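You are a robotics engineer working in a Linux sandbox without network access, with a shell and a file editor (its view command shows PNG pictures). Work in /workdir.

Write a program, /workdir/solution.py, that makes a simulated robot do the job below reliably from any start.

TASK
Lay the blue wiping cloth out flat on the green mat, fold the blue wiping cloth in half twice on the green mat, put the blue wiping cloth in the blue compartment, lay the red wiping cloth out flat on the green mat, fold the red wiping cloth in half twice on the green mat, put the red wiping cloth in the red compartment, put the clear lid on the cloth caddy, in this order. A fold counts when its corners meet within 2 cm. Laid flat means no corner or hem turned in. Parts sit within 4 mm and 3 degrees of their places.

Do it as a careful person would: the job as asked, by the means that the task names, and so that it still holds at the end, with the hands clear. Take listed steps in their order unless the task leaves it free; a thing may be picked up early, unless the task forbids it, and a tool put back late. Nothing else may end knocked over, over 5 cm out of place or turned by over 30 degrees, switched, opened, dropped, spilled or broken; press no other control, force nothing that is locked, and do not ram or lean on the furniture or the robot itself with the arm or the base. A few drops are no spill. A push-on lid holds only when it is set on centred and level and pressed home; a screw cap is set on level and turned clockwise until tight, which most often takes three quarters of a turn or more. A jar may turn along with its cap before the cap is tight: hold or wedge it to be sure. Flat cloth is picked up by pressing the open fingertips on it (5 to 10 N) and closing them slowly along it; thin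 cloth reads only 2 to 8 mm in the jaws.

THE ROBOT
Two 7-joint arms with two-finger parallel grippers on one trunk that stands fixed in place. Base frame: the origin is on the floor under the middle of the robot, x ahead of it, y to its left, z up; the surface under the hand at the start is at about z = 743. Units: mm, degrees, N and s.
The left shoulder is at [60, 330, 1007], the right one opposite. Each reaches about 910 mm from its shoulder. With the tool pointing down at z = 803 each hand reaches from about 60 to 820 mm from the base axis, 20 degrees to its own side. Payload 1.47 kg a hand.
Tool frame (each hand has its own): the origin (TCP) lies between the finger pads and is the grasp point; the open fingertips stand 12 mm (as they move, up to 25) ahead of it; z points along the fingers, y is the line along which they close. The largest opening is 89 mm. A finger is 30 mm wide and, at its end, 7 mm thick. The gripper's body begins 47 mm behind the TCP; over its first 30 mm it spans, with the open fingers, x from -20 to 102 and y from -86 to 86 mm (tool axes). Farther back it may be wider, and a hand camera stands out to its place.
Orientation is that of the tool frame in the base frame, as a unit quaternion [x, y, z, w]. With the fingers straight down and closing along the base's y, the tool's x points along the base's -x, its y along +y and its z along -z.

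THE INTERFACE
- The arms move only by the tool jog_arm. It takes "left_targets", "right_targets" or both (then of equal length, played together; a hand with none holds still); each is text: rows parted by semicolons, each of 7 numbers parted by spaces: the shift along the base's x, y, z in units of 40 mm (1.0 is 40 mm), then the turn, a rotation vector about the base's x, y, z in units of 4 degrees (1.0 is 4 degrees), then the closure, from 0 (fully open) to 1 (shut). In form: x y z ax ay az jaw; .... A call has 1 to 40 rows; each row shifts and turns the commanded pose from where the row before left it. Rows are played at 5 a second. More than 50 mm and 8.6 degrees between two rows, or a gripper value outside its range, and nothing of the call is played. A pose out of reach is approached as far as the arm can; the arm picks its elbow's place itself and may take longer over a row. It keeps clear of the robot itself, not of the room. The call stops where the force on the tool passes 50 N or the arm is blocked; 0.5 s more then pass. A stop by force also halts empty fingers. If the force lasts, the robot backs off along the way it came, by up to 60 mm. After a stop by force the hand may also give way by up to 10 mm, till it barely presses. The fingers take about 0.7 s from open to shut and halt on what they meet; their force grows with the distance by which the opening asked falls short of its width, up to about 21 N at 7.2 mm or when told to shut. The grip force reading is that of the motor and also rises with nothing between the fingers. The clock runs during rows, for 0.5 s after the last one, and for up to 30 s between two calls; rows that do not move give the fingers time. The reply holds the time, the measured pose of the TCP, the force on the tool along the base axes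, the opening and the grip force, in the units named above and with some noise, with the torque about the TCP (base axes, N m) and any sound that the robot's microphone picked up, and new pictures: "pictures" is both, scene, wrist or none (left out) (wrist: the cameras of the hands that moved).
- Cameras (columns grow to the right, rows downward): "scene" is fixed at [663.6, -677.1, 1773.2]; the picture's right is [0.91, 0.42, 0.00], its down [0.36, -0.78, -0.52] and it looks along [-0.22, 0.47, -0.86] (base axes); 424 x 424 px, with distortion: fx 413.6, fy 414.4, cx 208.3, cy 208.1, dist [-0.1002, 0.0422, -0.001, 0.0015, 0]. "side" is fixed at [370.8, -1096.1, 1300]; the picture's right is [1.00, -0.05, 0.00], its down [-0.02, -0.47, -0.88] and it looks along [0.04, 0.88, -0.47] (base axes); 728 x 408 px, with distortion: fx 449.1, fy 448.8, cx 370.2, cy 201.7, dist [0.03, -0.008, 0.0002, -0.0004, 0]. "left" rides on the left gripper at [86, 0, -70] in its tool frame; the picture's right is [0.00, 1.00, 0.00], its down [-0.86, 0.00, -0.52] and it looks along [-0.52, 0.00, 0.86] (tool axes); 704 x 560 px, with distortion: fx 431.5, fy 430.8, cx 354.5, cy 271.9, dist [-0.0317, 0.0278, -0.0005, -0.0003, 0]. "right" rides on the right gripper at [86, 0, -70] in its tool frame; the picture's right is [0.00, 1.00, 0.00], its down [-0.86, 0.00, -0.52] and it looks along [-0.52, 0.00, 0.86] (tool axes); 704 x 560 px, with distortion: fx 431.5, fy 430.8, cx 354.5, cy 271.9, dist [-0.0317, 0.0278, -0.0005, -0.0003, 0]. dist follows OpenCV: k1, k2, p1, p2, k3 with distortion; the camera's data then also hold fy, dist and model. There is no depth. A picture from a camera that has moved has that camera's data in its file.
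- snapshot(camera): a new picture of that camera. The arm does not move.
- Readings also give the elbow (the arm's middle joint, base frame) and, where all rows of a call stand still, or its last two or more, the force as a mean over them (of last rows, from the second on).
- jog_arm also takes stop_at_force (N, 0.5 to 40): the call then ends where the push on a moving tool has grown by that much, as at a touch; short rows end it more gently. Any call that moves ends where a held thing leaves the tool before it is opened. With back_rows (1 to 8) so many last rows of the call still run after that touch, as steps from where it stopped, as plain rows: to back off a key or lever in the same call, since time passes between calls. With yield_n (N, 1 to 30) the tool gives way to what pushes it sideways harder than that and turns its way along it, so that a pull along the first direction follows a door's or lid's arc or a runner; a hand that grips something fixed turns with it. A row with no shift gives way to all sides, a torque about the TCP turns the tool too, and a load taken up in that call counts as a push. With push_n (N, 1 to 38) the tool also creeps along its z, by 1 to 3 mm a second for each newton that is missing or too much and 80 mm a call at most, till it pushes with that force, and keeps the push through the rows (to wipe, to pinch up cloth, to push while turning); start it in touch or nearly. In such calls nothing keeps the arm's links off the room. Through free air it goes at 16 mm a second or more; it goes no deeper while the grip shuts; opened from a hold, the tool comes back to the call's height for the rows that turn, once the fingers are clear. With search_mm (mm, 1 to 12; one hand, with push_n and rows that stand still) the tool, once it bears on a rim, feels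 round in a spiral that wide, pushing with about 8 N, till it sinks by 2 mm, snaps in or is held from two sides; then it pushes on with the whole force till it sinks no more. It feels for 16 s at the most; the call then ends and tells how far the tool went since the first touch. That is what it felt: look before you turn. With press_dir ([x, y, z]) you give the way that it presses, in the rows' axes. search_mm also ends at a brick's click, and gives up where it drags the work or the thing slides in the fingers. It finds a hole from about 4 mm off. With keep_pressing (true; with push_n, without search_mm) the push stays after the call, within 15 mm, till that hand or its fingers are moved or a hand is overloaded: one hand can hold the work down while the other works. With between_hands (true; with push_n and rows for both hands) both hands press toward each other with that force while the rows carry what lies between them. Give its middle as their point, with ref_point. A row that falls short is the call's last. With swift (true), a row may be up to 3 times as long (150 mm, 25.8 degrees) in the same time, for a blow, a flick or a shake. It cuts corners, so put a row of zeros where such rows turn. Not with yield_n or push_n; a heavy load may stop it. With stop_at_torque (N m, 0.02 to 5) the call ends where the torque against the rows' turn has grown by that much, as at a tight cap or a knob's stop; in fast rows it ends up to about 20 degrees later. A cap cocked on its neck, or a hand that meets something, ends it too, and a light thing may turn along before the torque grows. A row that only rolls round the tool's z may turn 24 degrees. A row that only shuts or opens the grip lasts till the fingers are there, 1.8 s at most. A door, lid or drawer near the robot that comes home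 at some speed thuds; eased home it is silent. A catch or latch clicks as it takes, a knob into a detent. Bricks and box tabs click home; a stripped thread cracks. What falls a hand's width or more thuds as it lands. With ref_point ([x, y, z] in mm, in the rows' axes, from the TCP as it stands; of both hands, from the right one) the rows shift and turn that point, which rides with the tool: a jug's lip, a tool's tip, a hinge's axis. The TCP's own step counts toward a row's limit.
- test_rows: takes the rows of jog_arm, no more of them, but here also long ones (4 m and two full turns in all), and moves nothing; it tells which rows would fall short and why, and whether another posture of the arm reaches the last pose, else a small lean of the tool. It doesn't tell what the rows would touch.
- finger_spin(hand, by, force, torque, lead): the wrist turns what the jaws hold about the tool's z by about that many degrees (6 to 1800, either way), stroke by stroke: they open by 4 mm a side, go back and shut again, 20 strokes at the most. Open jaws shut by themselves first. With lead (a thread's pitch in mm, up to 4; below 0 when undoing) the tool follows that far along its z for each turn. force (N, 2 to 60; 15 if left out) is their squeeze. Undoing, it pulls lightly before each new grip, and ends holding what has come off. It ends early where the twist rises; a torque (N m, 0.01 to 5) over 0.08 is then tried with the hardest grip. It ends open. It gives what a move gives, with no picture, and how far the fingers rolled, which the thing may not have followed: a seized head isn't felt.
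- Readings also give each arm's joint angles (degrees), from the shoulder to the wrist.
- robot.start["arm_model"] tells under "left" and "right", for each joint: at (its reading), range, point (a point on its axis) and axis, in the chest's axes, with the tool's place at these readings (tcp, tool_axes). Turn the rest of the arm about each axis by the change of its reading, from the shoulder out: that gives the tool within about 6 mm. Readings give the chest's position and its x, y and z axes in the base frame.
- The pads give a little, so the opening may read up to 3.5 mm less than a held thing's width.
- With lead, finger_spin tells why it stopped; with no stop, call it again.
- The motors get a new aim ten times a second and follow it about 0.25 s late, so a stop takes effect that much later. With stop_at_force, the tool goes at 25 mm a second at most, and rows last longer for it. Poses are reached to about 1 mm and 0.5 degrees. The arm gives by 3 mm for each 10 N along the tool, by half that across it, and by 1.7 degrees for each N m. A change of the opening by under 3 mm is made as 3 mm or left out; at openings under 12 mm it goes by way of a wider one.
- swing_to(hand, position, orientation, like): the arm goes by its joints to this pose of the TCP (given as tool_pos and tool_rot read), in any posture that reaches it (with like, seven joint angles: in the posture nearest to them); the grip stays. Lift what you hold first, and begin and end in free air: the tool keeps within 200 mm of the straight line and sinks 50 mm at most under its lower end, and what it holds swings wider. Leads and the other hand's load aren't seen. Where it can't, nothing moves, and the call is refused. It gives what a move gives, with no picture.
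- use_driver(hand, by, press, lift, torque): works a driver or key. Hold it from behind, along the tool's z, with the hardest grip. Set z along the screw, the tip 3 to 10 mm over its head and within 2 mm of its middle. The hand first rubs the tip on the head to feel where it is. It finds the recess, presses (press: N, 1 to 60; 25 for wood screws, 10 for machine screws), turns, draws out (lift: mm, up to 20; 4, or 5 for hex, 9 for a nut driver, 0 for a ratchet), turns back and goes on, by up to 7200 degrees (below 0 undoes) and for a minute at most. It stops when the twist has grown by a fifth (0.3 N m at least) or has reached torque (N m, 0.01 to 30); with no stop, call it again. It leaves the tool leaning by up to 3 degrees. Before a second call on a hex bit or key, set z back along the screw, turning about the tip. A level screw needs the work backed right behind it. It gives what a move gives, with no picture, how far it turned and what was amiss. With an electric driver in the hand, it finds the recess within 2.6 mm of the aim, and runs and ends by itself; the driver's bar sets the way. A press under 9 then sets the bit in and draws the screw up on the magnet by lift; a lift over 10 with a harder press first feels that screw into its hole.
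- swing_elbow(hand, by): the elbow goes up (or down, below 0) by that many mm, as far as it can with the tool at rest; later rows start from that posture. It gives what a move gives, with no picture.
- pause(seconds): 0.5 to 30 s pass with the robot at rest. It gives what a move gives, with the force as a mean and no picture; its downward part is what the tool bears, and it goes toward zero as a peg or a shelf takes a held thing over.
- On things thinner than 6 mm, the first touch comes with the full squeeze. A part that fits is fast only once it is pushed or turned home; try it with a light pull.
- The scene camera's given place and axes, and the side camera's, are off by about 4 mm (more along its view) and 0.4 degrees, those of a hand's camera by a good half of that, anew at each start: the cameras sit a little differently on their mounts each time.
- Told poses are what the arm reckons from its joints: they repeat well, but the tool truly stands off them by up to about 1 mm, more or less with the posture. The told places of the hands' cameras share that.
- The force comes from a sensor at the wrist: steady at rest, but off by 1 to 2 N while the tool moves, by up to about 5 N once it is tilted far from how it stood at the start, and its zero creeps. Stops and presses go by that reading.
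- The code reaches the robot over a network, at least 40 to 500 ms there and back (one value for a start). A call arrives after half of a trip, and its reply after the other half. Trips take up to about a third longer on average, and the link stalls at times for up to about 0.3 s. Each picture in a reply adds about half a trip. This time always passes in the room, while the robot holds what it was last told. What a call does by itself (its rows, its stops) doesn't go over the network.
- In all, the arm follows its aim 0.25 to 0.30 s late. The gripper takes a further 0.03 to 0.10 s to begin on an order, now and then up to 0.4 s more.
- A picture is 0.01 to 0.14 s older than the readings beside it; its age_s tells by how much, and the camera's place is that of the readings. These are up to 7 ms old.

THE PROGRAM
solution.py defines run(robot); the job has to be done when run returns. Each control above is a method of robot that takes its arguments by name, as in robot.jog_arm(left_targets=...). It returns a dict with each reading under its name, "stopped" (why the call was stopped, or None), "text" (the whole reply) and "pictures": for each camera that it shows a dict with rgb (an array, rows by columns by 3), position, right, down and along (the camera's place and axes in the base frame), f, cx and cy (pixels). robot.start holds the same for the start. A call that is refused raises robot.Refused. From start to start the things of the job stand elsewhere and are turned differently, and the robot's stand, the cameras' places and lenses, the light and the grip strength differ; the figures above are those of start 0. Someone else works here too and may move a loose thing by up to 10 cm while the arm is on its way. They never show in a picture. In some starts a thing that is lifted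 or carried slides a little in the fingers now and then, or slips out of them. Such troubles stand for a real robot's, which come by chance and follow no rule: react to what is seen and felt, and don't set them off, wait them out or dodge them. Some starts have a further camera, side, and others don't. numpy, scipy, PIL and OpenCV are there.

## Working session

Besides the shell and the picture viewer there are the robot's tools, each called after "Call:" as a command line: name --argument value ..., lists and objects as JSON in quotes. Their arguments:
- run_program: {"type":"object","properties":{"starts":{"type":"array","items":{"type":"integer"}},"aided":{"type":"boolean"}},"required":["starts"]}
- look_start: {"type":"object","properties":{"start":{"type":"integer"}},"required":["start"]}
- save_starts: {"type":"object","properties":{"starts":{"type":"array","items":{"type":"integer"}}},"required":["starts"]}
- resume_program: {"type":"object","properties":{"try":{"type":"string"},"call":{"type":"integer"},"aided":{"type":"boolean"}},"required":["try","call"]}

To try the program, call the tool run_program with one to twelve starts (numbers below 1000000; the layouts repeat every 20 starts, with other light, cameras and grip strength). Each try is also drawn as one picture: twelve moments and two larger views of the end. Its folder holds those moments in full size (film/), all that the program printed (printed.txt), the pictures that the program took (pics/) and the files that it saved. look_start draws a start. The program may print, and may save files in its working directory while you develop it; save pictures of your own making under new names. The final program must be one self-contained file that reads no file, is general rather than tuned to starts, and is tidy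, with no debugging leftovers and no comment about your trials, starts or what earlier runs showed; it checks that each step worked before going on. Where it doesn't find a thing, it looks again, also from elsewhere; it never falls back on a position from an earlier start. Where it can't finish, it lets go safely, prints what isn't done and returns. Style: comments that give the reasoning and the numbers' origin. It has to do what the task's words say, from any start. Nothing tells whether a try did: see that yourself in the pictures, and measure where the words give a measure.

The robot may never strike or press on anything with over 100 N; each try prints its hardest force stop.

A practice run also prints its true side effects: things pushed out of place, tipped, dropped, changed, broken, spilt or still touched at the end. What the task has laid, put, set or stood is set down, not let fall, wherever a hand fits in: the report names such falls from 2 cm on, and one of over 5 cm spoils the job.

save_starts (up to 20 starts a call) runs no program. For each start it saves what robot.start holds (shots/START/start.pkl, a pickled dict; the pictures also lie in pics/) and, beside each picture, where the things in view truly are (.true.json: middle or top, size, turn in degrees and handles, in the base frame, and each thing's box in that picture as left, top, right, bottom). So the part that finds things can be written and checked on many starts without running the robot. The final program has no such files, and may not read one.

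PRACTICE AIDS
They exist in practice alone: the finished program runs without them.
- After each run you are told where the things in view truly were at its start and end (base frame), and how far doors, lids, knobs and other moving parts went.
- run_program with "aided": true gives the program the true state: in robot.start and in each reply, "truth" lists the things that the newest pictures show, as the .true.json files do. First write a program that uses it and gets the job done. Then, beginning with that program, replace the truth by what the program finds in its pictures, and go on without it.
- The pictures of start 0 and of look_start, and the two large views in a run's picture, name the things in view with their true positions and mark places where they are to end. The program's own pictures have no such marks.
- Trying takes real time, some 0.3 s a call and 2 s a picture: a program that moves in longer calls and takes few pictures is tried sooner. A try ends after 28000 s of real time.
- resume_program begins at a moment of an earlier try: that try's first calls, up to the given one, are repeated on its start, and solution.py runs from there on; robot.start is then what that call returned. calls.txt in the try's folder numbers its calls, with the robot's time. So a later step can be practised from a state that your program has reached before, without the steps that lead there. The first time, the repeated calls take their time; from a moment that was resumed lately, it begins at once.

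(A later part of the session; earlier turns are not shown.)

```bash
cd /workdir; cat src/b_vision.py; cat dev/log.py
```

```text
# ---------------------------------------------------------------- vision

SIDE = 274.0        # a cloth's side, measured on one that lies flat
SEEN = SIDE + 7     # the same in an outline, which takes in some blur and shadow
CELL = SIDE / 4     # its white stripes part it into 4 by 4 squares
STRIPE = 5.4        # their width; each square has one along two of its sides


def project(shot, points):
    """Pixels of base-frame points; points that the lens model cannot place get -9."""
    d = np.asarray(points, float) - shot["position"]
    depth = d @ shot["along"]
    x, y = d @ shot["right"] / np.maximum(depth, 1), d @ shot["down"] / np.maximum(depth, 1)
    k1, k2, p1, p2, k3 = shot.get("dist", np.zeros(5))
    r = x * x + y * y
    gain = 1 + r * (k1 + r * (k2 + r * k3))
    u = shot["cx"] + shot["f"] * (x * gain + 2 * p1 * x * y + p2 * (r + 2 * x * x))
    v = shot["cy"] + shot.get("fy", shot["f"]) * (y * gain + p1 * (r + 2 * y * y) + 2 * p2 * x * y)
    return np.where(((depth < 1) | (r > 1.6))[..., None], -9.0, np.stack([u, v], -1))


def rays(shot, pixels):
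    """Base-frame directions of pixels."""
    lens = np.array([[shot["f"], 0, shot["cx"]], [0, shot.get("fy", shot["f"]), shot["cy"]], [0, 0, 1]])
    flat = cv2.undistortPoints(np.asarray(pixels, float).reshape(-1, 1, 2), lens,
                               np.asarray(shot.get("dist", np.zeros(5)), float))[:, 0]
    return shot["along"] + flat[:, :1] * shot["right"] + flat[:, 1:] * shot["down"]


def finger_mask(shot):
    """The part of a hand camera's picture that its own fingers cover."""
    mask = np.zeros(shot["rgb"].shape[:2], np.uint8)
    if "hand" in shot:
        tip, axes, opening = shot["hand"]
        end = 2 - tip_shortfall(opening)
        for side in (1, -1):
            # 30 mm wide, and thicker toward the knuckle than the 7 mm at the end.
            box = [[x, side * (opening / 2 + y), z] for x in (-17, 17)
                   for y, z in ((-2, end), (10, end), (-2, -62), (34, -62), (18, end - 25))]
            d = (tip + np.array(box) @ axes.T) - shot["position"]
            pixels = np.stack([d @ shot["right"], d @ shot["down"]], 1) / (d @ shot["along"])[:, None]
            pixels = pixels * shot["f"] + [shot["cx"], shot["cy"]]
            cv2.fillConvexPoly(mask, cv2.convexHull(pixels.astype(np.int32)), 1)
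    return mask


def colour_mask(rgb, colour):
    """Ratios of the channels, so that shade and exposure drop out."""
    r, g, b = (cv2.GaussianBlur(rgb.astype(np.float32), (0, 0), 0.7) + 2).transpose(2, 0, 1)
    if colour == "blue":
        return (b > 1.4 * r) & (b > 1.13 * g) & (b > 28)
    if colour == "red":
        # Green no higher than a little over blue keeps orange things out.
        return (r > 1.6 * g) & (r > 1.5 * b) & (g < 1.6 * b) & (r > 32)
    return (g > 1.25 * r) & (g > 1.08 * b) & (g > 20)


def disc(size):
    return cv2.getStructuringElement(cv2.MORPH_ELLIPSE, (size, size))


class TopView:
    """A picture laid onto a plane (level, or rising along y by `tilt`), a pixel a mm, indexed [x, y]."""

    def __init__(self, shot, centre, half=(330, 380), z=MAT_Z + 1.5, tilt=0.0):
        self.shot = shot
        self.origin = np.round(np.asarray(centre, float) - half)
        x, y = np.meshgrid(*(self.origin[i] + np.arange(2 * half[i]) for i in (0, 1)), indexing="ij")
        run, rise = np.multiply.outer(heading(tilt), y - centre[1])
        pixels = project(shot, np.stack([x, centre[1] + run, z + rise], -1)).astype(np.float32)
        self.rgb = cv2.remap(shot["rgb"], pixels, None, cv2.INTER_LINEAR)
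        free = 1 - finger_mask(shot)
        free[:1], free[-1:], free[:, :1], free[:, -1:] = 0, 0, 0, 0
        self.seen = cv2.remap(free, pixels, None, cv2.INTER_NEAREST)
        self.seen[:1], self.seen[-1:], self.seen[:, :1], self.seen[:, -1:] = 0, 0, 0, 0
        # Stripes and hems are near grey, the cloth between them is not.
        smooth = cv2.GaussianBlur(self.rgb.astype(np.float32), (0, 0), 0.8) + 2
        self.greyness = smooth.min(2) / smooth.max(2)
        self.stripes = cv2.morphologyEx(self.greyness, cv2.MORPH_TOPHAT, disc(13))

    def sample(self, layer, points):
        index = np.moveaxis(np.asarray(points, float) - self.origin, -1, 0)
        return map_coordinates(layer.astype(np.float32), index, order=1)

    def patches(self, mask, least=1500):
        """The connected parts of a mask with their holes filled, largest first."""
        mask = cv2.morphologyEx(mask.astype(np.uint8) & self.seen, cv2.MORPH_OPEN, disc(3))
        mask = cv2.morphologyEx(mask, cv2.MORPH_CLOSE, disc(11))  # bridges the 5 mm stripes
        found = cv2.findContours(mask, cv2.RETR_EXTERNAL, cv2.CHAIN_APPROX_NONE)[0]
        found = sorted((c for c in found if cv2.contourArea(c) >= least), key=cv2.contourArea)
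        return [Patch(self, c) for c in found[::-1]]

    def cloths(self, colour):
        body = colour_mask(self.rgb, colour)
        green = colour_mask(self.rgb, "green")
        # A pale hem shows only against the mat: it is what lies between the two colours.
        near = [cv2.dilate(m.astype(np.uint8), disc(13)) > 0 for m in (body, green)]
        table = cv2.morphologyEx((~body & ~green).astype(np.uint8), cv2.MORPH_OPEN, disc(13)) > 0
        return self.patches(body | (near[0] & near[1] & ~green & ~table))


class Patch:
    """An outline in a top view. It runs anticlockwise, so the inside is on its left."""

    def __init__(self, view, contour):
        self.view = view
        self.mask = np.zeros(view.seen.shape, np.uint8)
        cv2.drawContours(self.mask, [contour], -1, 1, -1)
        self.area = float(self.mask.sum())
        self.centre = np.argwhere(self.mask).mean(0) + view.origin
        points = contour[:, 0, ::-1].astype(float) + view.origin
        if np.sum(points[:, 0] * np.roll(points[:, 1], -1) - points[:, 1] * np.roll(points[:, 0], -1)) < 0:
            points = points[::-1]
        # Smoothed over the pixel steps, with a point each millimetre.
        points = sum(np.roll(points, k, 0) for k in range(-2, 3)) / 5
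        run = np.concatenate([[0], np.cumsum(np.linalg.norm(np.diff(points, axis=0), axis=1))])
        self.outline = np.stack([np.interp(np.arange(run[-1]), run, points[:, i]) for i in (0, 1)], 1)
        self.hidden = view.sample(cv2.erode(view.seen, disc(9)), self.outline) < 0.5
        self.whole = self.hidden.sum() < 12

    def box(self):
        """Smallest rectangle round it: centre, the axis nearest to x, size along and across that."""
        centre, size, angle = cv2.minAreaRect(self.outline.astype(np.float32))
        axis, size = np.array([np.cos(np.radians(angle)), np.sin(np.radians(angle))]), np.array(size)
        if abs(axis[0]) < abs(axis[1]):
            axis, size = across(axis), size[::-1]
        return np.array(centre), axis * np.sign(axis[0]), size

    def square(self):
        """Corners of a four-sided patch, where its sides meet: near left, far left, far right, near right."""
        centre, axis, size = self.box()
        local = (self.outline - centre) @ np.stack([axis, across(axis)], 1) / (size / 2)
        sides = []
        for k, sign in ((0, -1), (1, 1), (0, 1), (1, -1)):
            points = self.outline[(sign * local[:, k] > 0.6) & (abs(local[:, 1 - k]) < 0.8)]
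            sides.append(fit_line(points) if len(points) > 10 else
                         (centre + sign * size[k] / 2 * (axis, across(axis))[k], (across(axis), axis)[k]))
        return np.array([crossing(*sides[k], *sides[(k + 1) % 4]) for k in range(4)])

    def tips(self):
        """The same corners as they lie: a slack side draws its corner in from where the sides meet."""
        nearest = [np.linalg.norm(self.outline - end, axis=1).argmin() for end in self.square()]
        return np.array([crossing(*fit_line(self.stretch(i + 6, i + 30)), *fit_line(self.stretch(i - 6, i - 30)))
                         for i in nearest])

    def sides(self):
        """Left, far, right and near side, from tip to tip."""
        tips = self.tips()
        return np.linalg.norm(np.roll(tips, -1, 0) - tips, axis=1)

    def skew(self):
        """How far it is sheared from one side to the other; its diagonals differ by 1.41 times that."""
        tips = self.tips()
        return (length(tips[0] - tips[2]) - length(tips[1] - tips[3])) / np.sqrt(2)

    def flaws(self):
        """The most that a corner is cut off, and the deepest dent in a side."""
        ends = self.square()
        cut = max(np.linalg.norm(self.outline - end, axis=1).min() for end in ends)
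        depth = np.min([abs((self.outline - end) @ across(unit(side)))
                        for end, side in zip(ends, np.roll(ends, -1, 0) - ends)], 0)
        return float(cut), float(depth.max())

    def stripe(self, point, along):
        """The middle of the stripe that runs `along` within 20 mm of the point."""
        aside, run = np.arange(-20, 20.1, 0.5), np.arange(-14.0, 15.0, 2.0)
        points = point + aside[:, None, None] * across(along) + run[:, None] * along
        grey = np.median(self.view.sample(self.view.greyness, points), 1)
        peak = np.clip(grey - (np.median(grey) + grey.max()) / 2, 1e-9, None)
        return point + peak @ aside / peak.sum() * across(along)

    def wide_hem(self, way):
        """Of the hems toward `way` and away from it, one is a full stripe wide: the way to that one."""
        offset, whites = self.outline - self.centre, []
        between = abs(offset @ across(way)) < 0.35 * np.ptp(offset @ across(way))
        for side in (way, -way):
            edge = self.outline[between & (offset @ side > 0)]
            grey = self.view.sample(self.view.greyness, edge - np.arange(-1.0, 11.0)[:, None, None] * side)
            whites.append(np.median(np.clip(grey - grey[-1], 0, None).sum(0)))
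        return way if whites[0] > whites[1] else -way

    def halfway(self, point, along):
        """The cloth's middle line near the point: the edge of the middle stripe toward the wide hem."""
        return self.stripe(point, along) + STRIPE / 2 * self.wide_hem(across(along))

    def stretch(self, first, last):
        return self.outline[np.arange(first, last, 1 if last > first else -1) % len(self.outline)]

    def plain_round(self, point):
        """How far from the point the nearest stripe is, hems apart; 15 stray pixels do not count."""
        inner = cv2.erode(self.mask & self.view.seen, disc(15)) > 0
        marks = np.argwhere(inner & (self.view.stripes > 0.13)) + self.view.origin
        return min([CELL, *np.sort(np.linalg.norm(marks - point, axis=1))[15:16]])

    def corners(self):
        """The outline's sharp outward bends."""
        ahead, behind = (np.roll(self.outline, k, 0) - self.outline for k in (-22, 22))
        angle = np.degrees(np.arctan2(ahead[:, 0] * behind[:, 1] - ahead[:, 1] * behind[:, 0],
                                      (ahead * behind).sum(1))) % 360
        least = np.min([np.roll(angle, k) for k in range(-20, 21)], 0)
        return [Corner(self, i) for i in np.flatnonzero((angle == least) & (angle < 135))
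                if not self.hidden[i]]

    def hems(self):
        """Long straight runs of the outline from an own corner: (doubt, first end, last end)."""
        corners, found = self.corners(), []
        for corner in corners:
            for sense in (1, -1) if corner.doubt < 4 else ():
                points = self.stretch(corner.index, corner.index + sense * int(SEEN + 25))
                hidden = self.hidden[(corner.index + sense * np.arange(len(points))) % len(self.hidden)]
                run = 0
                for k in range(60, len(points), 4):
                    bow = abs((points[:k] - points[0]) @ across(unit(points[k] - points[0]))).max()
                    bend = unit(points[k] - points[k - 12]) @ unit(points[k] - points[0])
                    if bow > 16 or bend < 0.8 or hidden[k]:
                        break
                    run = k
                end, doubt = points[run], 5.0
                for other in corners:
                    if length(other.place - points[run]) < 14:
                        end, doubt = other.place, min(other.doubt, 5.0)
                missing = SEEN - length(end - corner.place)
                if -14 < missing < 75:
                    found.append((corner.doubt + doubt + abs(missing) / 7, *(corner.place, end)[::sense]))
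        return found

    def foothold(self, wish, ridge, opening, room=24):
        """The place nearest to `wish` where both open fingertips stand on the cloth."""
        shifts = np.mgrid[-room:room + 1:2, -room:room + 1:2].reshape(2, -1).T
        shifts = shifts[np.argsort(np.linalg.norm(shifts, axis=1))]
        cover = []
        for side in (1, -1):
            sole = [u * ridge + side * (opening / 2 + v) * across(ridge)
                    for u in np.linspace(-14, 14, 8) for v in (1, 4, 7)]
            cover.append(self.view.sample(self.mask, wish + shifts[:, None] + np.array(sole)).mean(1))
        cover = np.minimum(*cover)
        return wish + shifts[np.argmax(cover >= min(0.85, cover.max()))]


def fit_line(points):
    """Middle and direction (first to last) of points."""
    middle = points.mean(0)
    way = np.linalg.svd(points - middle, full_matrices=False)[2][0]
    return middle, way * np.sign(way @ (points[-1] - points[0]))


def crossing(a, way_a, b, way_b):
    return a + way_a * np.linalg.lstsq(np.stack([way_a, -way_b], 1), b - a, rcond=None)[0][0]


class Corner:
    """A bend of a cloth's outline, and how much it looks like one of the cloth's own corners."""

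    def __init__(self, patch, index):
        self.index = index
        self.place = patch.outline[index]
        (a, self.ahead), (b, self.behind) = (fit_line(patch.stretch(index + 6 * s, index + 48 * s)) for s in (1, -1))
        self.inward = unit(self.ahead + self.behind)
        meet = crossing(a, self.ahead, b, self.behind)
        if abs(self.ahead @ self.behind) < 0.77 and length(meet - self.place) < 8:
            self.place = meet
        near = patch.stretch(index - 10, index + 11)
        bend = np.degrees(np.arccos(np.clip(unit(near[0] - near[10]) @ unit(near[20] - near[10]), -1, 1)))
        # An own corner is sharp and a whole cell from any stripe; no other place is more than half a cell.
        self.doubt = (CELL - patch.plain_round(self.place)) / 11 + max(0.0, bend - 90) / 28


LID = np.array([366.0, 184.0])  # the lid and the caddy's rim, measured in top views
RIM_Z = TABLE_Z + 50            # this and the lid's heights were measured by touch
SEAT_Z = RIM_Z - 7              # the lid stands on a 7 mm lip, which goes down inside the rim
PLATE = 10.0                    # the lid's top over the foot of that lip
KNOB = 30.0                     # the middle of its knob's head over the same; it is as wide


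def fit_rim(view, centre, turns, search):
    """Centre and turn of the lid-sized rectangle with the sharpest edges near a guess."""
    light = np.log(view.rgb.astype(np.float32).mean(2) + 8)
    seen, best = cv2.erode(view.seen, disc(9)), (-1.0, centre, 0.0)
    for turn in turns:
        axes, score, middle = (heading(turn), across(heading(turn))), 1.0, np.array(centre, float)
        for k, (out, along) in enumerate((axes, axes[::-1])):
            # Both edges are searched a little farther than `search`, as the size is known to 2 mm.
            deep = np.arange(-search - 3, search + 3.5, 0.5)
            run = np.linspace(-0.4, 0.4, 40) * LID[1 - k]
            edges = []
            for side in (1, -1):
                points = centre + (side * LID[k] / 2 + deep)[:, None, None] * out + run[:, None] * along
                step = view.sample(light, points + out) - view.sample(light, points - out)
                edges.append(abs(np.median(step * view.sample(seen, points), 1)))
            pairs = np.sqrt(np.outer(*edges)) * (abs(deep[:, None] - deep) <= 3)
            i, j = np.unravel_index(pairs.argmax(), pairs.shape)
            score, middle = score * np.sqrt(pairs[i, j]), middle + (deep[i] + deep[j]) / 2 * out
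        best = max(best, (score, middle, float(turn)), key=lambda b: b[0])
    return best[1], best[2], best[0]


def knobs_in(view):
    """Places that look like the lid's knob: 30 mm wide with a dark outline (its top may shine)."""
    light = np.log(view.rgb.astype(np.float32).max(2) + 40)
    radius = np.hypot(*np.mgrid[-30:31, -30:31])
    sector = np.degrees(np.arctan2(*np.mgrid[-30:31, -30:31])) % 360 // 45

    def mean(layer, k, low, high):
        part = ((sector == k) & (radius > low) & (radius < high)).astype(np.float32)
        return cv2.filter2D(layer, -1, part / part.sum())

    # The outline has to show all the way round, which rules out edges and corners of dark things.
    darkest = cv2.erode(light, disc(5))
    contrast = np.min([mean(light, k, 21, 27) - mean(darkest, k, 12, 15) for k in range(8)], 0)
    contrast *= cv2.erode(view.seen, disc(55))
    peaks = np.argwhere((contrast == cv2.dilate(contrast, disc(41))) & (contrast > 0.42))  # a knob has 0.6 or more
    ways, reach = np.stack([heading(a) for a in range(0, 360, 10)]), np.arange(11.0, 20.0, 0.25)
    for peak in sorted(peaks, key=lambda p: -contrast[tuple(p)])[:3]:
        place = peak + view.origin
        for _ in range(2):
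            rise = np.gradient(view.sample(light, place + reach[:, None, None] * ways), axis=0)
            place = place + 2 * (reach[rise.argmax(0)] @ ways) / len(ways)
        yield place, contrast[tuple(peak)]


def caddy_in(shot, near):
    """Centre and turn of the open caddy, or None."""
    view = TopView(shot, near, (330, 260), RIM_Z)
    floors = [view.patches(colour_mask(view.rgb, colour), 12000) for colour in ("blue", "red")]
    pairs = [(a.box()[0], b.box()[0]) for a in floors[0] for b in floors[1] if 130 < length(a.centre - b.centre) < 200]
    if not pairs:
        return None
    blue, red = pairs[0]
    turn = (np.degrees(np.arctan2(*(red - blue)[::-1])) + 90) % 180 - 90
    # The floors lie deeper than the rim, so they seem nearer to the camera's foot than they are.
    eye = shot["position"]
    centre = eye[:2] + ((blue + red) / 2 - eye[:2]) * (eye[2] - MAT_Z) / (eye[2] - RIM_Z)
    centre, turn, _ = fit_rim(view, centre, turn + np.arange(-5, 5.1, 0.25), 7)
    return np.array([*centre, turn])


def lid_in(shot, near):
    """Centre, turn and tilt of the lid: on the table, on the caddy, or leaning on it; or None."""
    best = (0.02, None)  # in log light its edges step by 0.1 or more, the knob's outline by 0.6
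    # Leaning on the caddy's long wall, it is tilted by 16 degrees at least and 33 at most.
    for foot, tilt in ((TABLE_Z, 0), (SEAT_Z + 3, 0), *((TABLE_Z + 92 * heading(t)[1], t) for t in (18, 24, 30))):
        upright, back = heading(tilt)
        for knob, contrast in knobs_in(TopView(shot, near, (250, 220), foot + KNOB * upright)):
            centre = knob + [0, (KNOB - PLATE) * back]
            view = TopView(shot, centre, (220, 220), foot + PLATE * upright, tilt)
            turn = fit_rim(view, centre, np.arange(-45, 45, 1.5), 5)[1]
            turn, sharpness = fit_rim(view, centre, turn + np.arange(-1.5, 1.6, 0.25), 5)[1:]
            best = max(best, (sharpness * contrast, np.array([*centre, turn, tilt])), key=lambda b: b[0])
    return best[1]


# ---- dev logging (not part of the final program)
import pickle, time, traceback, builtins
def print(*a, **k):
    with open('log.txt', 'a') as f: builtins.print(*a, **k, file=f)
LOG = dict(n=0, t0=time.time(), colour='blue', pinch=None, F=None, seenpic=0)
def _thing(arms, name):
    return next((t for t in (arms.reading.get('truth') or []) if t['name'] == name), None)
def _cloth(arms):
    return _thing(arms, LOG['colour'] + ' wiping cloth')
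def say(arms, *a):
    t = _cloth(arms)
    print('%3.0fs' % arms.reading['time_s'], *a, *([] if t is None or 'own_corners' not in t else [' '.join('%d,%d,%d' % (k[0], k[1], k[2] - 743) for k in t['own_corners']), t.get('lies_open')]))
_picture = Arms.picture
def picture(self, camera):
    shot = _picture(self, camera); LOG['n'] += 1
    pickle.dump((shot, _cloth(self), {h: self.tip(h) for h in HANDS}, LOG['colour'], self.reading.get('truth')), open('k_%02d.pkl' % LOG['n'], 'wb'))
    say(self, 'pic', LOG['n'], camera)
    return shot
Arms.picture = picture
_pinch = Handling.pinch
def pinch(self, holds, *a, **k):
    LOG['pinch'] = holds
    pickle.dump(holds, open('p_%02d.pkl' % LOG['n'], 'wb'))
    try: _pinch(self, holds, *a, **k)
    finally: print('     pinch', *['%s %s y%.0f w%.1f' % (h[0], np.round(v[0]).astype(int).tolist(), v[1], self.arms.width(h)) for h, v in holds.items()], 'F', LOG.get('F'))
Handling.pinch = pinch
_touch = Handling.touch
def touch(self, holds, *a, **k):
    r = _touch(self, holds, *a, **k); LOG['F'] = [(float(self.arms.force(h)[2]), round(float(self.arms.tip(h)[2]) - 743, 1)) for h in holds]; return r
Handling.touch = touch

def fail():
    print(''.join(traceback.format_exc().splitlines(True)[-4:]), end='')

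_init = Arms.__init__
def init(self, robot):
    class R:
        def __getattr__(_, name):
            f = getattr(robot, name)
            if name not in ('jog_arm', 'swing_elbow'): return f
            def g(**k):
                t = time.time(); r = f(**k)
                open('times.txt', 'a').write('%s %.1f sim %.1f real %.1f %s\n' % (name, r['time_s'], r['time_s'] - self.reading['time_s'], time.time() - t, r['stopped'] or ''))
                return r
            return g
    _init(self, R())
Arms.__init__ = init
print('clock', time.strftime('%H:%M:%S'))

def shape(tag, cloth):
    q = cloth.square()
    print('     %s box %s area %.3f short %s' % (tag, cloth.box()[2].round(), cloth.area / SIDE ** 2, [int(np.linalg.norm(cloth.outline - k, axis=1).min()) for k in q]))

import os, random, itertools
def own(arms):
    t = _cloth(arms)
    return None if t is None or 'own_corners' not in t else np.array(t['own_corners'], float)
def pairs(arms):
    "lower minus upper, for the best pairing"
    k = own(arms)
    if k is None: return []
    best = min((((0, 1), (2, 3)), ((0, 3), (1, 2))), key=lambda q: sum(length(k[a] - k[b]) for a, b in q))
    best = sorted(best, key=lambda ab: -k[list(ab), 1].mean())
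    return [(k[a] - k[b]) * (1 if k[a][2] < k[b][2] else -1) for a, b in best]
def spread(arms):
    k = own(arms)
    return 999 if k is None else max(length(a - b) for a, b in itertools.combinations(k, 2))
def meas(c):
    s, (cut, dent) = c.sides(), c.flaws()
    return 'sides %s cut %.0f dent %.0f skew %.0f area %.3f at %s %+.0f' % (s.round().astype(int).tolist(), cut, dent, c.skew(), c.area / SEEN ** 2, c.centre.round().astype(int).tolist(), np.degrees(np.arcsin(c.box()[1][1])))
def traced(cls, name, after=None):
    f = getattr(cls, name)
    def g(self, *a, **k):
        if after is None: say(self.arms, '>>', name)
        r = f(self, *a, **k)
        if after: after(self, name, r)
        return r
    setattr(cls, name, g)
for n in ('unfurl', 'fold_first', 'fold_second', 'carry_in', 'take_back', 'recover'): traced(Job, n)
traced(Job, 'find_cloth', lambda s, n, r: print('     seen', meas(r)))
traced(Job, 'lay_by_hem', lambda s, n, r: say(s.arms, '<< lay_by_hem'))
traced(Job, 'hem_holds', lambda s, n, r: print('     hem way', r and r[1:]))
def _tips(s): return ' '.join('%s(%d,%d,%d)w%.1f' % (h[0], *(s.arms.tip(h) - [0, 0, 743]), s.arms.width(h)) for h in HANDS if s.arms.pose[h][6] == 0)
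_lay = Handling.lay
def lay(self, *a, **k):
    say(self.arms, '   hang', _tips(self)); _lay(self, *a, **k); say(self.arms, '   laid', _tips(self))
Handling.lay = lay
_move = Arms.move
class Late(BaseException): pass
def move(self, ways, *a, **k):
    if time.time() - LOG['t0'] > LOG.get('cap', 1e9): raise Late
    try: return _move(self, ways, *a, **k)
    except FellShort:
        print('SHORT', {h: (ints(np.atleast_2d(w)[-1]), ints(self.pose[h]), ints(self.reading[h + '_joint angles'])) for h, w in ways.items()}, [ints(self.reading[h + '_elbow']) for h in HANDS]); raise
Arms.move = move
def vary(**choices):
    V.update({k: random.choice(v) for k, v in choices.items()})
    return ' '.join('%s=%g' % (k, V[k]) for k in choices)
def ints(v): return np.round(v).astype(int).tolist()

import json
REC = {}
def rec(kind, **k):
    with open('rec.jsonl', 'a') as f: f.write(json.dumps(dict(kind=kind, **k), default=lambda o: np.round(o, 1).tolist()) + '\n')
def snap(arms, tag):
    REC[tag] = dict(k=own(arms), tips={h: [*arms.tip(h), arms.width(h)] for h in HANDS if arms.pose[h][6] == 0}, t=arms.reading['time_s'], open=(_cloth(arms) or {}).get('lies_open'))
def lay(self, hands, way, points, **k):
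    arms = self.arms
    say(arms, '   hang', _tips(self)); snap(arms, 'hang'); REC['pinch'] = LOG['pinch']; REC['F'] = LOG['F']
    _lay(self, hands, way, points, **k); say(arms, '   laid', _tips(self)); snap(arms, 'laid')
Handling.lay = lay

_dp = Job.draw_packet
def draw_packet(self, ways, points):
    say(self.arms, '   hang', _tips(self)); snap(self.arms, 'hang'); REC['pinch'] = LOG['pinch']; REC['F'] = LOG['F']
    _dp(self, ways, points); say(self.arms, '   laid', _tips(self)); snap(self.arms, 'laid')
Job.draw_packet = draw_packet
def layers(arms):
    "corners by rising height, about their mean"
    k = own(arms); k = k[np.argsort(k[:, 2], kind='stable')]
    return ints(k - k.mean(0))
```

```bash
cd /workdir; diff <(sed -n '/def floor/,/def hem_holds/p' src_053/d_job.py) /dev/null | cut -c3-; sed -n '/def take_ridge/,/def is_strip/p' src_053/d_job.py; sed -n '/def scoop/,/def check_holds/p' src_053/c_cloth.py
```

```text
117d0
    def floor(self, xy):
        return MAT_Z if (abs(xy - self.mat) < self.mat_size / 2 + 15).all() else TABLE_Z

    def corner_hold(self, hand, cloth, corner, edge):
        """Place and yaw for a pinch at a corner, its ridge along the edge that leaves by `edge`.

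        26 mm in from that edge, the outer fingertip just stands on the hem. As in a pair
        of hands, the left hand has its camera over the edge, the right one away from it.
        """
        side = corner.ahead + corner.behind
        inward = across(edge) * np.sign(across(edge) @ side)
        spot = cloth.foothold(corner.place + 20 * edge + 28 * inward, edge, 36.0)
        return spot, yaw_along(hand, OUTWARD[hand] * edge)

    def next_hold(self, hand, cloth):
        """The best corner for this hand while the other one holds on, or None."""
        arms, options = self.arms, []
        held = arms.pose[OTHER[hand]][:2]
        for corner in cloth.corners():
            toward = unit(held - corner.place)
            for edge in (corner.ahead, corner.behind):
                spot, yaw = self.corner_hold(hand, cloth, corner, edge)
                # A corner that lies in line with the hands is the one that was just let go.
                fresh = self.released is None or length(spot - self.released) > 70
                if fresh and arms.reaches(hand, spot) and all(
                        arms.gap({hand: pose(spot, MAT_Z + up, yaw, 36.0)}) > 8 for up in (0, 35, 70, 100)):
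                    doubt = corner.doubt + FAR * length(held - corner.place)
                    options.append((doubt - edge @ toward / 2 + abs(yaw - PAIR_YAW[hand]) / 180, spot, yaw))
        return min(options, key=lambda o: o[0])[1:] if options else None

    def trail(self, colour, cloth):
        """Lift a heap by its best corner and draw it out long over the mat; returns how far it hung."""
        arms, hands = self.arms, self.hands
        corners = [c for c in cloth.corners() if arms.reaches("left", c.place + 33 * c.inward)]
        if not corners:
            raise Trouble("no corner of the %s cloth is within reach" % colour)
        corner = min(corners, key=lambda c: c.doubt + self.hint[1] * length(c.place - self.hint[0]))
        self.make_room("left")
        edge = max((corner.ahead, corner.behind), key=lambda e: abs(e[1]))
        spot = self.corner_hold("left", cloth, corner, edge)[0]
        hands.pinch({"left": (spot, yaw_for("left", edge, 90.0))}, floor=self.floor(spot))
        self.places[colour] = self.middle
        held, spot = arms.pose["left"], self.mat + [0, 40]
        side_look = pose(spot - [45, 250], MAT_Z + 160, -100.0, 89.0, 85.0)
        arms.move({"left": [changed(held, z=MAT_Z + 200), pose(spot, MAT_Z + 375, PAIR_YAW["left"])]})
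        arms.move({"right": [changed(side_look, pitch=50.0), side_look]})
        hands.check_holds(["left"])
        drop = hanging_length(arms.picture("right"), arms.tip("left"), colour, self.mat)
        way, lane = ramp(drop, 18), self.mat + [-90, -160]
        arms.move({"left": pose(lane, MAT_Z + way[0][1] + CLEAR, PAIR_YAW["left"]),
                   "right": pose(lane - [0, 330], MAT_Z + 240, -120.0, 89.0, LOOK_PITCH)}, hold=2)
        hands.lay(["left"], (0, 1), way, land=8.0, step=34.0)
        self.hint = (arms.pose["left"][:2].copy(), FAR)
        self.places[colour] = self.hint[0] - [0, drop / 2]
        return drop

    def lay_pair(self, way, points, span, yaws=None, step=34.0, back=12.0):
        """Lay a cloth from both hands so that it would lie in the middle of the mat."""
        # The way begins no nearer than 185 mm, where the hands would meet the arms' feet.
        start = max(self.middle[0] + (80 - points[-1][0]) * way, 185.0)
        self.hands.carry_pair(np.array([start, self.middle[1]]), MAT_Z + points[0][1] + CLEAR, span, yaws)
        self.hands.lay(HANDS, (way, 0), points, step=step, back=back)
        self.hint = (np.array([self.arms.pose['left'][0], self.middle[1]]), 0.0)

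    def unfurl(self, colour, cloth):
        """Open a heap so that a hem lies free.

        Drawn out by one corner, it ends in the opposite one. Laid down from these two it is
        a triangle, whose tip is a third corner; from that and its neighbour it falls open.
        """
        arms, hands = self.arms, self.hands
        # From a corner it hangs by 280 mm or more; else the next lift goes by the tip that trails now.
        if self.trail(colour, cloth) < 268:
            return hands.let_go(["left"])
        cloth, self.released = self.held_cloth(colour, "right", arms.pose["left"][:2] - [0, 250]), None
        # Pinches at the ends of an edge are 200 to 250 apart, those across the cloth 240 to 370.
        for hand, way, edge in (("right", 1, 238), ("left", -1, 255), ("right", 1, 255)):
            if not self.take_corner(hand, colour, cloth):
                break
            span = hands.stretch()
            print("span %.0f" % span)
            if span < 150:
                raise Trouble("the hands hold the cloth too near together")
            self.lay_pair(way, ramp(172, 24) if span > edge else ramp(DROP, 16), span, PAIR_YAW)
            self.places[colour] = self.middle
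            if span <= edge:
                break
            free = OTHER[hand]
            self.released = arms.pose[free][:2]
            hands.let_go([free])
            arms.raise_elbows([hand])
            cloth = self.held_cloth(colour, free, self.middle + [-20 * way, 40 * OUTWARD[free]])
        hands.let_go([h for h in HANDS if arms.pose[h][6] == 0])

    def take_corner(self, hand, colour, cloth):
        """Pinch one layer at the best free corner; a miss or a double pinch is tried anew."""
        arms, press = self.arms, 4.0
        for tries_left in (2, 1, 0):
            hold = self.next_hold(hand, cloth)
            if hold is None:
                break
            try:
                self.hands.pinch({hand: hold}, press=press, floor=self.floor(hold[0]))
                if arms.width(hand) < DOUBLE or not tries_left:
                    return True
                # The pinch has raised the upper layer from the lower one, which a lighter one leaves lying.
                press = 2.5
                arms.move({hand: changed(arms.pose[hand], (*(25 * unit(hold[0] - cloth.centre)), -8))})
                self.hands.let_go([hand])
            except Trouble:
                if arms.pose[hand][6] > 0 or arms.width(hand) >= HELD:
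                    raise
                press = 8.0
            cloth = self.held_cloth(colour, hand, hold[0] + 0.2 * (hold[0] - arms.pose[OTHER[hand]][:2]))
        return False

    def hem_holds(self, cloth, ways=(1, -1)):
    def take_ridge(self, strip):
        """Hold a strip across its middle; returns the hands at its far and its near side.

        Only by the crease does a pinch take both layers. It raises them into a ridge, and the
        other hand takes that in the air. The hands lean apart to find room so close together.
        """
        arms, ends = self.arms, strip.square()
        crease, hems = (ends[1] + ends[2]) / 2, (ends[0] + ends[3]) / 2
        line = unit(crease - hems)
        crease, hems = (strip.halfway(p, line) for p in (crease - 29 * line, hems + 27 * line))
        line = unit(crease - hems)
        crease, hems = crease + 11 * line, hems - 3 * line
        # The far side goes to the hand whose shoulder is nearer.
        far, near = HANDS if self.mat[1] > 20 else HANDS[::-1]
        ridge = pose(hems, MAT_Z + V["zb"], yaw_along(near, -line), 60.0, V["pitch"])
        arms.travel({near: changed(ridge, (*(-90 * line), 56)), far: pose(crease, TRAVEL_Z, yaw_along(far, line), V["w"])})
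        self.hands.pinch({far: (crease, yaw_along(far, line))}, V["w"], 10.0, MAT_Z + 1, pace=6.0)
        arms.shift([far], (0, 0, V["up"]), pitch=V["pitch"])
        arms.move({near: [changed(ridge, (*(-10 * line), 46)), ridge]}, 25.0)
        for lower in (0, 7, 14):
            shut = [changed(ridge, (0, 0, -lower), opening=w, yaw=ridge[3] + 0.6 * (k % 2))
                    for k, w in enumerate((60, 45, 30, 20, 13, 0, 0, 0))]
            arms.move({near: shut}, 20.0)
            print("     ridge", lower, arms.width(far), arms.width(near))
            if arms.width(near) > DOUBLE:
                break
        self.hands.check_holds(HANDS)
        return far, near

    def fold_second(self, strip):
        """The same across the strip, laid toward the caddy."""
        arms, hands = self.arms, self.hands
        far, near = self.take_ridge(strip)
        span = length((arms.pose[far] - arms.pose[near])[:2]) + V["taut"]
        rise = arms.pose[far][2] - arms.pose[near][2]
        points = ramp(V["drop"] - 0.8 * (V["up"] - V["zb"] + 12), 12, V["shallow"])
        # A last, low stretch draws the bottom layer straight.
        points += [(points[-1][0] + 0.7 * V["tail"], 20.0), (points[-1][0] + V["tail"], V["land"])]
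        end = np.array([arms.pose[far][0] - span / 2, self.mat[1] - 45])
        upright, forward = heading(V["lean"])
        ways = {}
        for h, side, up in ((far, 1, rise), (near, -1, 0.0)):
            yaw, z = yaw_along(h, (side, 0)), MAT_Z + points[0][1] + CLEAR
            start = pose(end + [side * span / 2, points[-1][0] - up * forward], z + up * upright, yaw, 0.0, V["pitch"])
            ways[h] = [changed(arms.pose[h], z=z + up), changed(start, roll=roll_for(yaw, (0, -1), V["lean"]))]
        arms.move(ways, 32.0, hold=3)
        hands.check_holds(HANDS)
        self.draw_packet(ways, points)
        hands.slip_off(HANDS, (0, -1))
        arms.move({far: changed(arms.pose[far], (60, 0, 30)), near: changed(arms.pose[near], (-60, 0, 30))})
        return end + [0, 55]

    def draw_packet(self, ways, points):
        self.arms.move({h: [changed(way[-1], (0, -u, z - points[0][1] - CLEAR)) for u, z in points] for h, way in ways.items()}, 24.0)
        self.hands.check_holds(ways)

    def take_packet(self, packet):
        """Scoop a packet up by its last fold; returns how long it trails from the fingers."""
        ends = packet.square()
        back, line = (ends[2] + ends[3]) / 2, unit(ends[2] - ends[3])
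        self.hands.scoop("right", back, across(line), yaw_along("right", line))
        print("     scoop", self.arms.width("right"))
        return length((ends[0] + ends[1]) / 2 - back) - V["deep"]

    def neaten(self, packet):
        """Hang the packet by its fold and lay it anew: that takes the slack out of its bottom layer."""
        arms = self.arms
        points = ramp(self.take_packet(packet) + 8, 12, 3.0)
        points += [(points[-1][0] + 0.7 * V["rtail"], 20.0), (points[-1][0] + V["rtail"], 9.0)]
        end = np.array([self.mat[0] - 35, self.mat[1] - 45])
        start = pose(end + [0, points[-1][0]], MAT_Z + points[0][1] + CLEAR, -180.0)
        way = [changed(arms.pose["right"], z=start[2]), start]
        arms.move({"right": way}, 32.0, hold=3)
        self.hands.check_holds(["right"])
        self.draw_packet({"right": way}, points)
        self.hands.slip_off(["right"], (0, -1))
        return end + [0, 50]

    def is_strip(self, cloth):
    def scoop(self, hand, edge, inward, yaw):
        """Take all layers of a fold: one fingertip stands on the stack, the other sweeps the fold up to it."""
        # The outer finger starts 8 mm off the cloth, and the roll brings it down to the mat.
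        opening = V["deep"] + 8
        p = changed(pose(edge + (opening / 2 - 8) * inward, MAT_Z + 2, yaw, opening), roll=roll_for(yaw, -inward, V["sroll"]))
        p = self.touch({hand: p}, V["spress"])[hand]
        jaw = orientation(*p[3:6])[:, 1]
        jaw *= np.sign(jaw[:2] @ inward)
        self.arms.move({hand: [changed(q, (opening - q[6]) / 2 * jaw) for q in self.closing(p, 6.0)]})
        self.check_holds([hand])

    def check_holds(self, hands):
```

```bash
cd /workdir; cut -c1-200 runs/055_start5/log.txt | head -60
```

```text
clock 11:04:16
/workdir/runs/055_start5
  4s pic 1 right 327,291,-1 310,200,-2 291,136,11 440,225,-2 0.27
  9s pic 2 right 327,291,-1 310,200,-2 291,136,11 440,225,-2 0.27
 22s pic 3 left 327,291,-1 310,200,-2 291,136,11 440,225,-2 0.27
mats [(array([439. , -55.9]), array([380. , 350.2])), (array([438., -56.]), array([380., 350.])), (array([441. , -53.7]), array([376.2, 346.5]))]
mat [438.5 -55.7] [439.0, -55.0, 743.0] {'right': array([0.50583798, 0.28467307]), 'left': array([-2.86924448,  1.50702881])}
 26s pic 4 left 327,291,-1 310,200,-2 291,136,11 440,225,-2 0.27
     seen sides [121, 113, 136, 169] cut 63 dent 68 skew 15 area 0.235 at [355, 174] -0
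     hem way None
 26s >> unfurl 327,291,-1 310,200,-2 291,136,11 440,225,-2 0.27
     pinch l [392, 189] y86 w2.9 F [(6.1, 0.0)]
 41s pic 5 right 460,8,173 460,-38,111 454,-58,209 458,28,345 0.14
 46s    hang l(349,-216,274)w2.9 374,-193,74 372,-242,11 362,-258,109 368,-171,245 0.13
 51s    laid l(349,182,8)w2.9 385,32,1 419,-13,5 399,19,9 368,231,-1 0.26
 56s pic 6 right 385,32,1 419,-12,7 399,18,8 383,233,-2 0.28
     seen sides [140, 251, 120, 101] cut 31 dent 24 skew -49 area 0.258 at [356, 80] +8
     hem way (1, 0)
     pinch l [367, 191] y99 w3.6 r [387, 0] y-261 w4.4 F [(6.4, 0.0), (9.4, 1.6)]
     pinch l [359, 180] y99 w35.5 r [376, 9] y-261 w39.5 F [(6.4, 0.0), (9.4, 1.6)]
                ~~~~~^^^^^^^^^^^^^^^^^^^^^
  File "solution.py", line 218, in move
    raise Trouble("the hands would touch each other")
<run_path>.Trouble: the hands would touch each other
 68s >> recover 385,19,1 426,-6,3 396,18,12 394,232,-2 0.28
                ~~~~~^^^^^^^^^^^^^^^^^^^^^
  File "solution.py", line 218, in move
    raise Trouble("the hands would touch each other")
<run_path>.Trouble: the hands would touch each other
                ~~~~~^^^^^^^^^^^^^^^^^^^^^
  File "solution.py", line 218, in move
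    raise Trouble("the hands would touch each other")
<run_path>.Trouble: the hands would touch each other
                ~~~~~^^^^^^^^^^^^^^^^^^^^^
  File "solution.py", line 218, in move
    raise Trouble("the hands would touch each other")
<run_path>.Trouble: the hands would touch each other
 78s pic 7 right 385,19,1 426,-6,3 395,10,8 395,232,-2 0.28
     seen sides [139, 265, 111, 110] cut 37 dent 31 skew -60 area 0.258 at [359, 82] +8
     hem way (1, 0)
     pinch l [370, 202] y275 w3.2 r [377, 31] y-265 w10.1 F [(6.5, -0.9), (10.5, 2.6)]
     pinch r [367, 40] y-265 w4.4 F [(5.7, 4.3)]
     pinch r [356, 50] y-265 w3.6 F [(5.7, 4.4)]
                ~~~~~^^^^^^^^^^^^^^^^^^^^^
  File "solution.py", line 218, in move
    raise Trouble("the hands would touch each other")
<run_path>.Trouble: the hands would touch each other
108s >> recover 369,17,1 401,13,22 384,9,19 382,233,10 0.23
117s pic 8 right 433,-157,1 466,-172,2 465,-166,1 456,62,2 0.29
     seen sides [105, 182, 137, 230] cut 40 dent 22 skew 77 area 0.288 at [419, -85] -22
     hem way (-1, 0)
117s >> unfurl 433,-157,1 466,-172,2 465,-166,1 456,62,2 0.29
     pinch l [430, 24] y92 w4.8 F [(4.8, 2.5)]
138s pic 9 right 530,-23,218 406,-37,69 519,-22,181 439,20,364 0.15
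141s    hang l(350,-216,355)w4.8 445,-201,205 331,-224,50 434,-198,168 349,-181,343 0.15
147s    laid l(351,280,8)w4.8 415,147,7 296,18,2 401,143,-2 358,317,3 0.35
150s pic 10 right 415,147,7 296,18,2 401,143,-2 358,317,3 0.35
     pinch r [318, 49] y-269 w0.0 F [(4.3, 2.9)]
167s pic 11 right 415,147,7 322,22,2 401,143,-2 358,317,3 0.34
     pinch r [355, 77] y-263 w0.8 F [(5.7, 2.0)]
```

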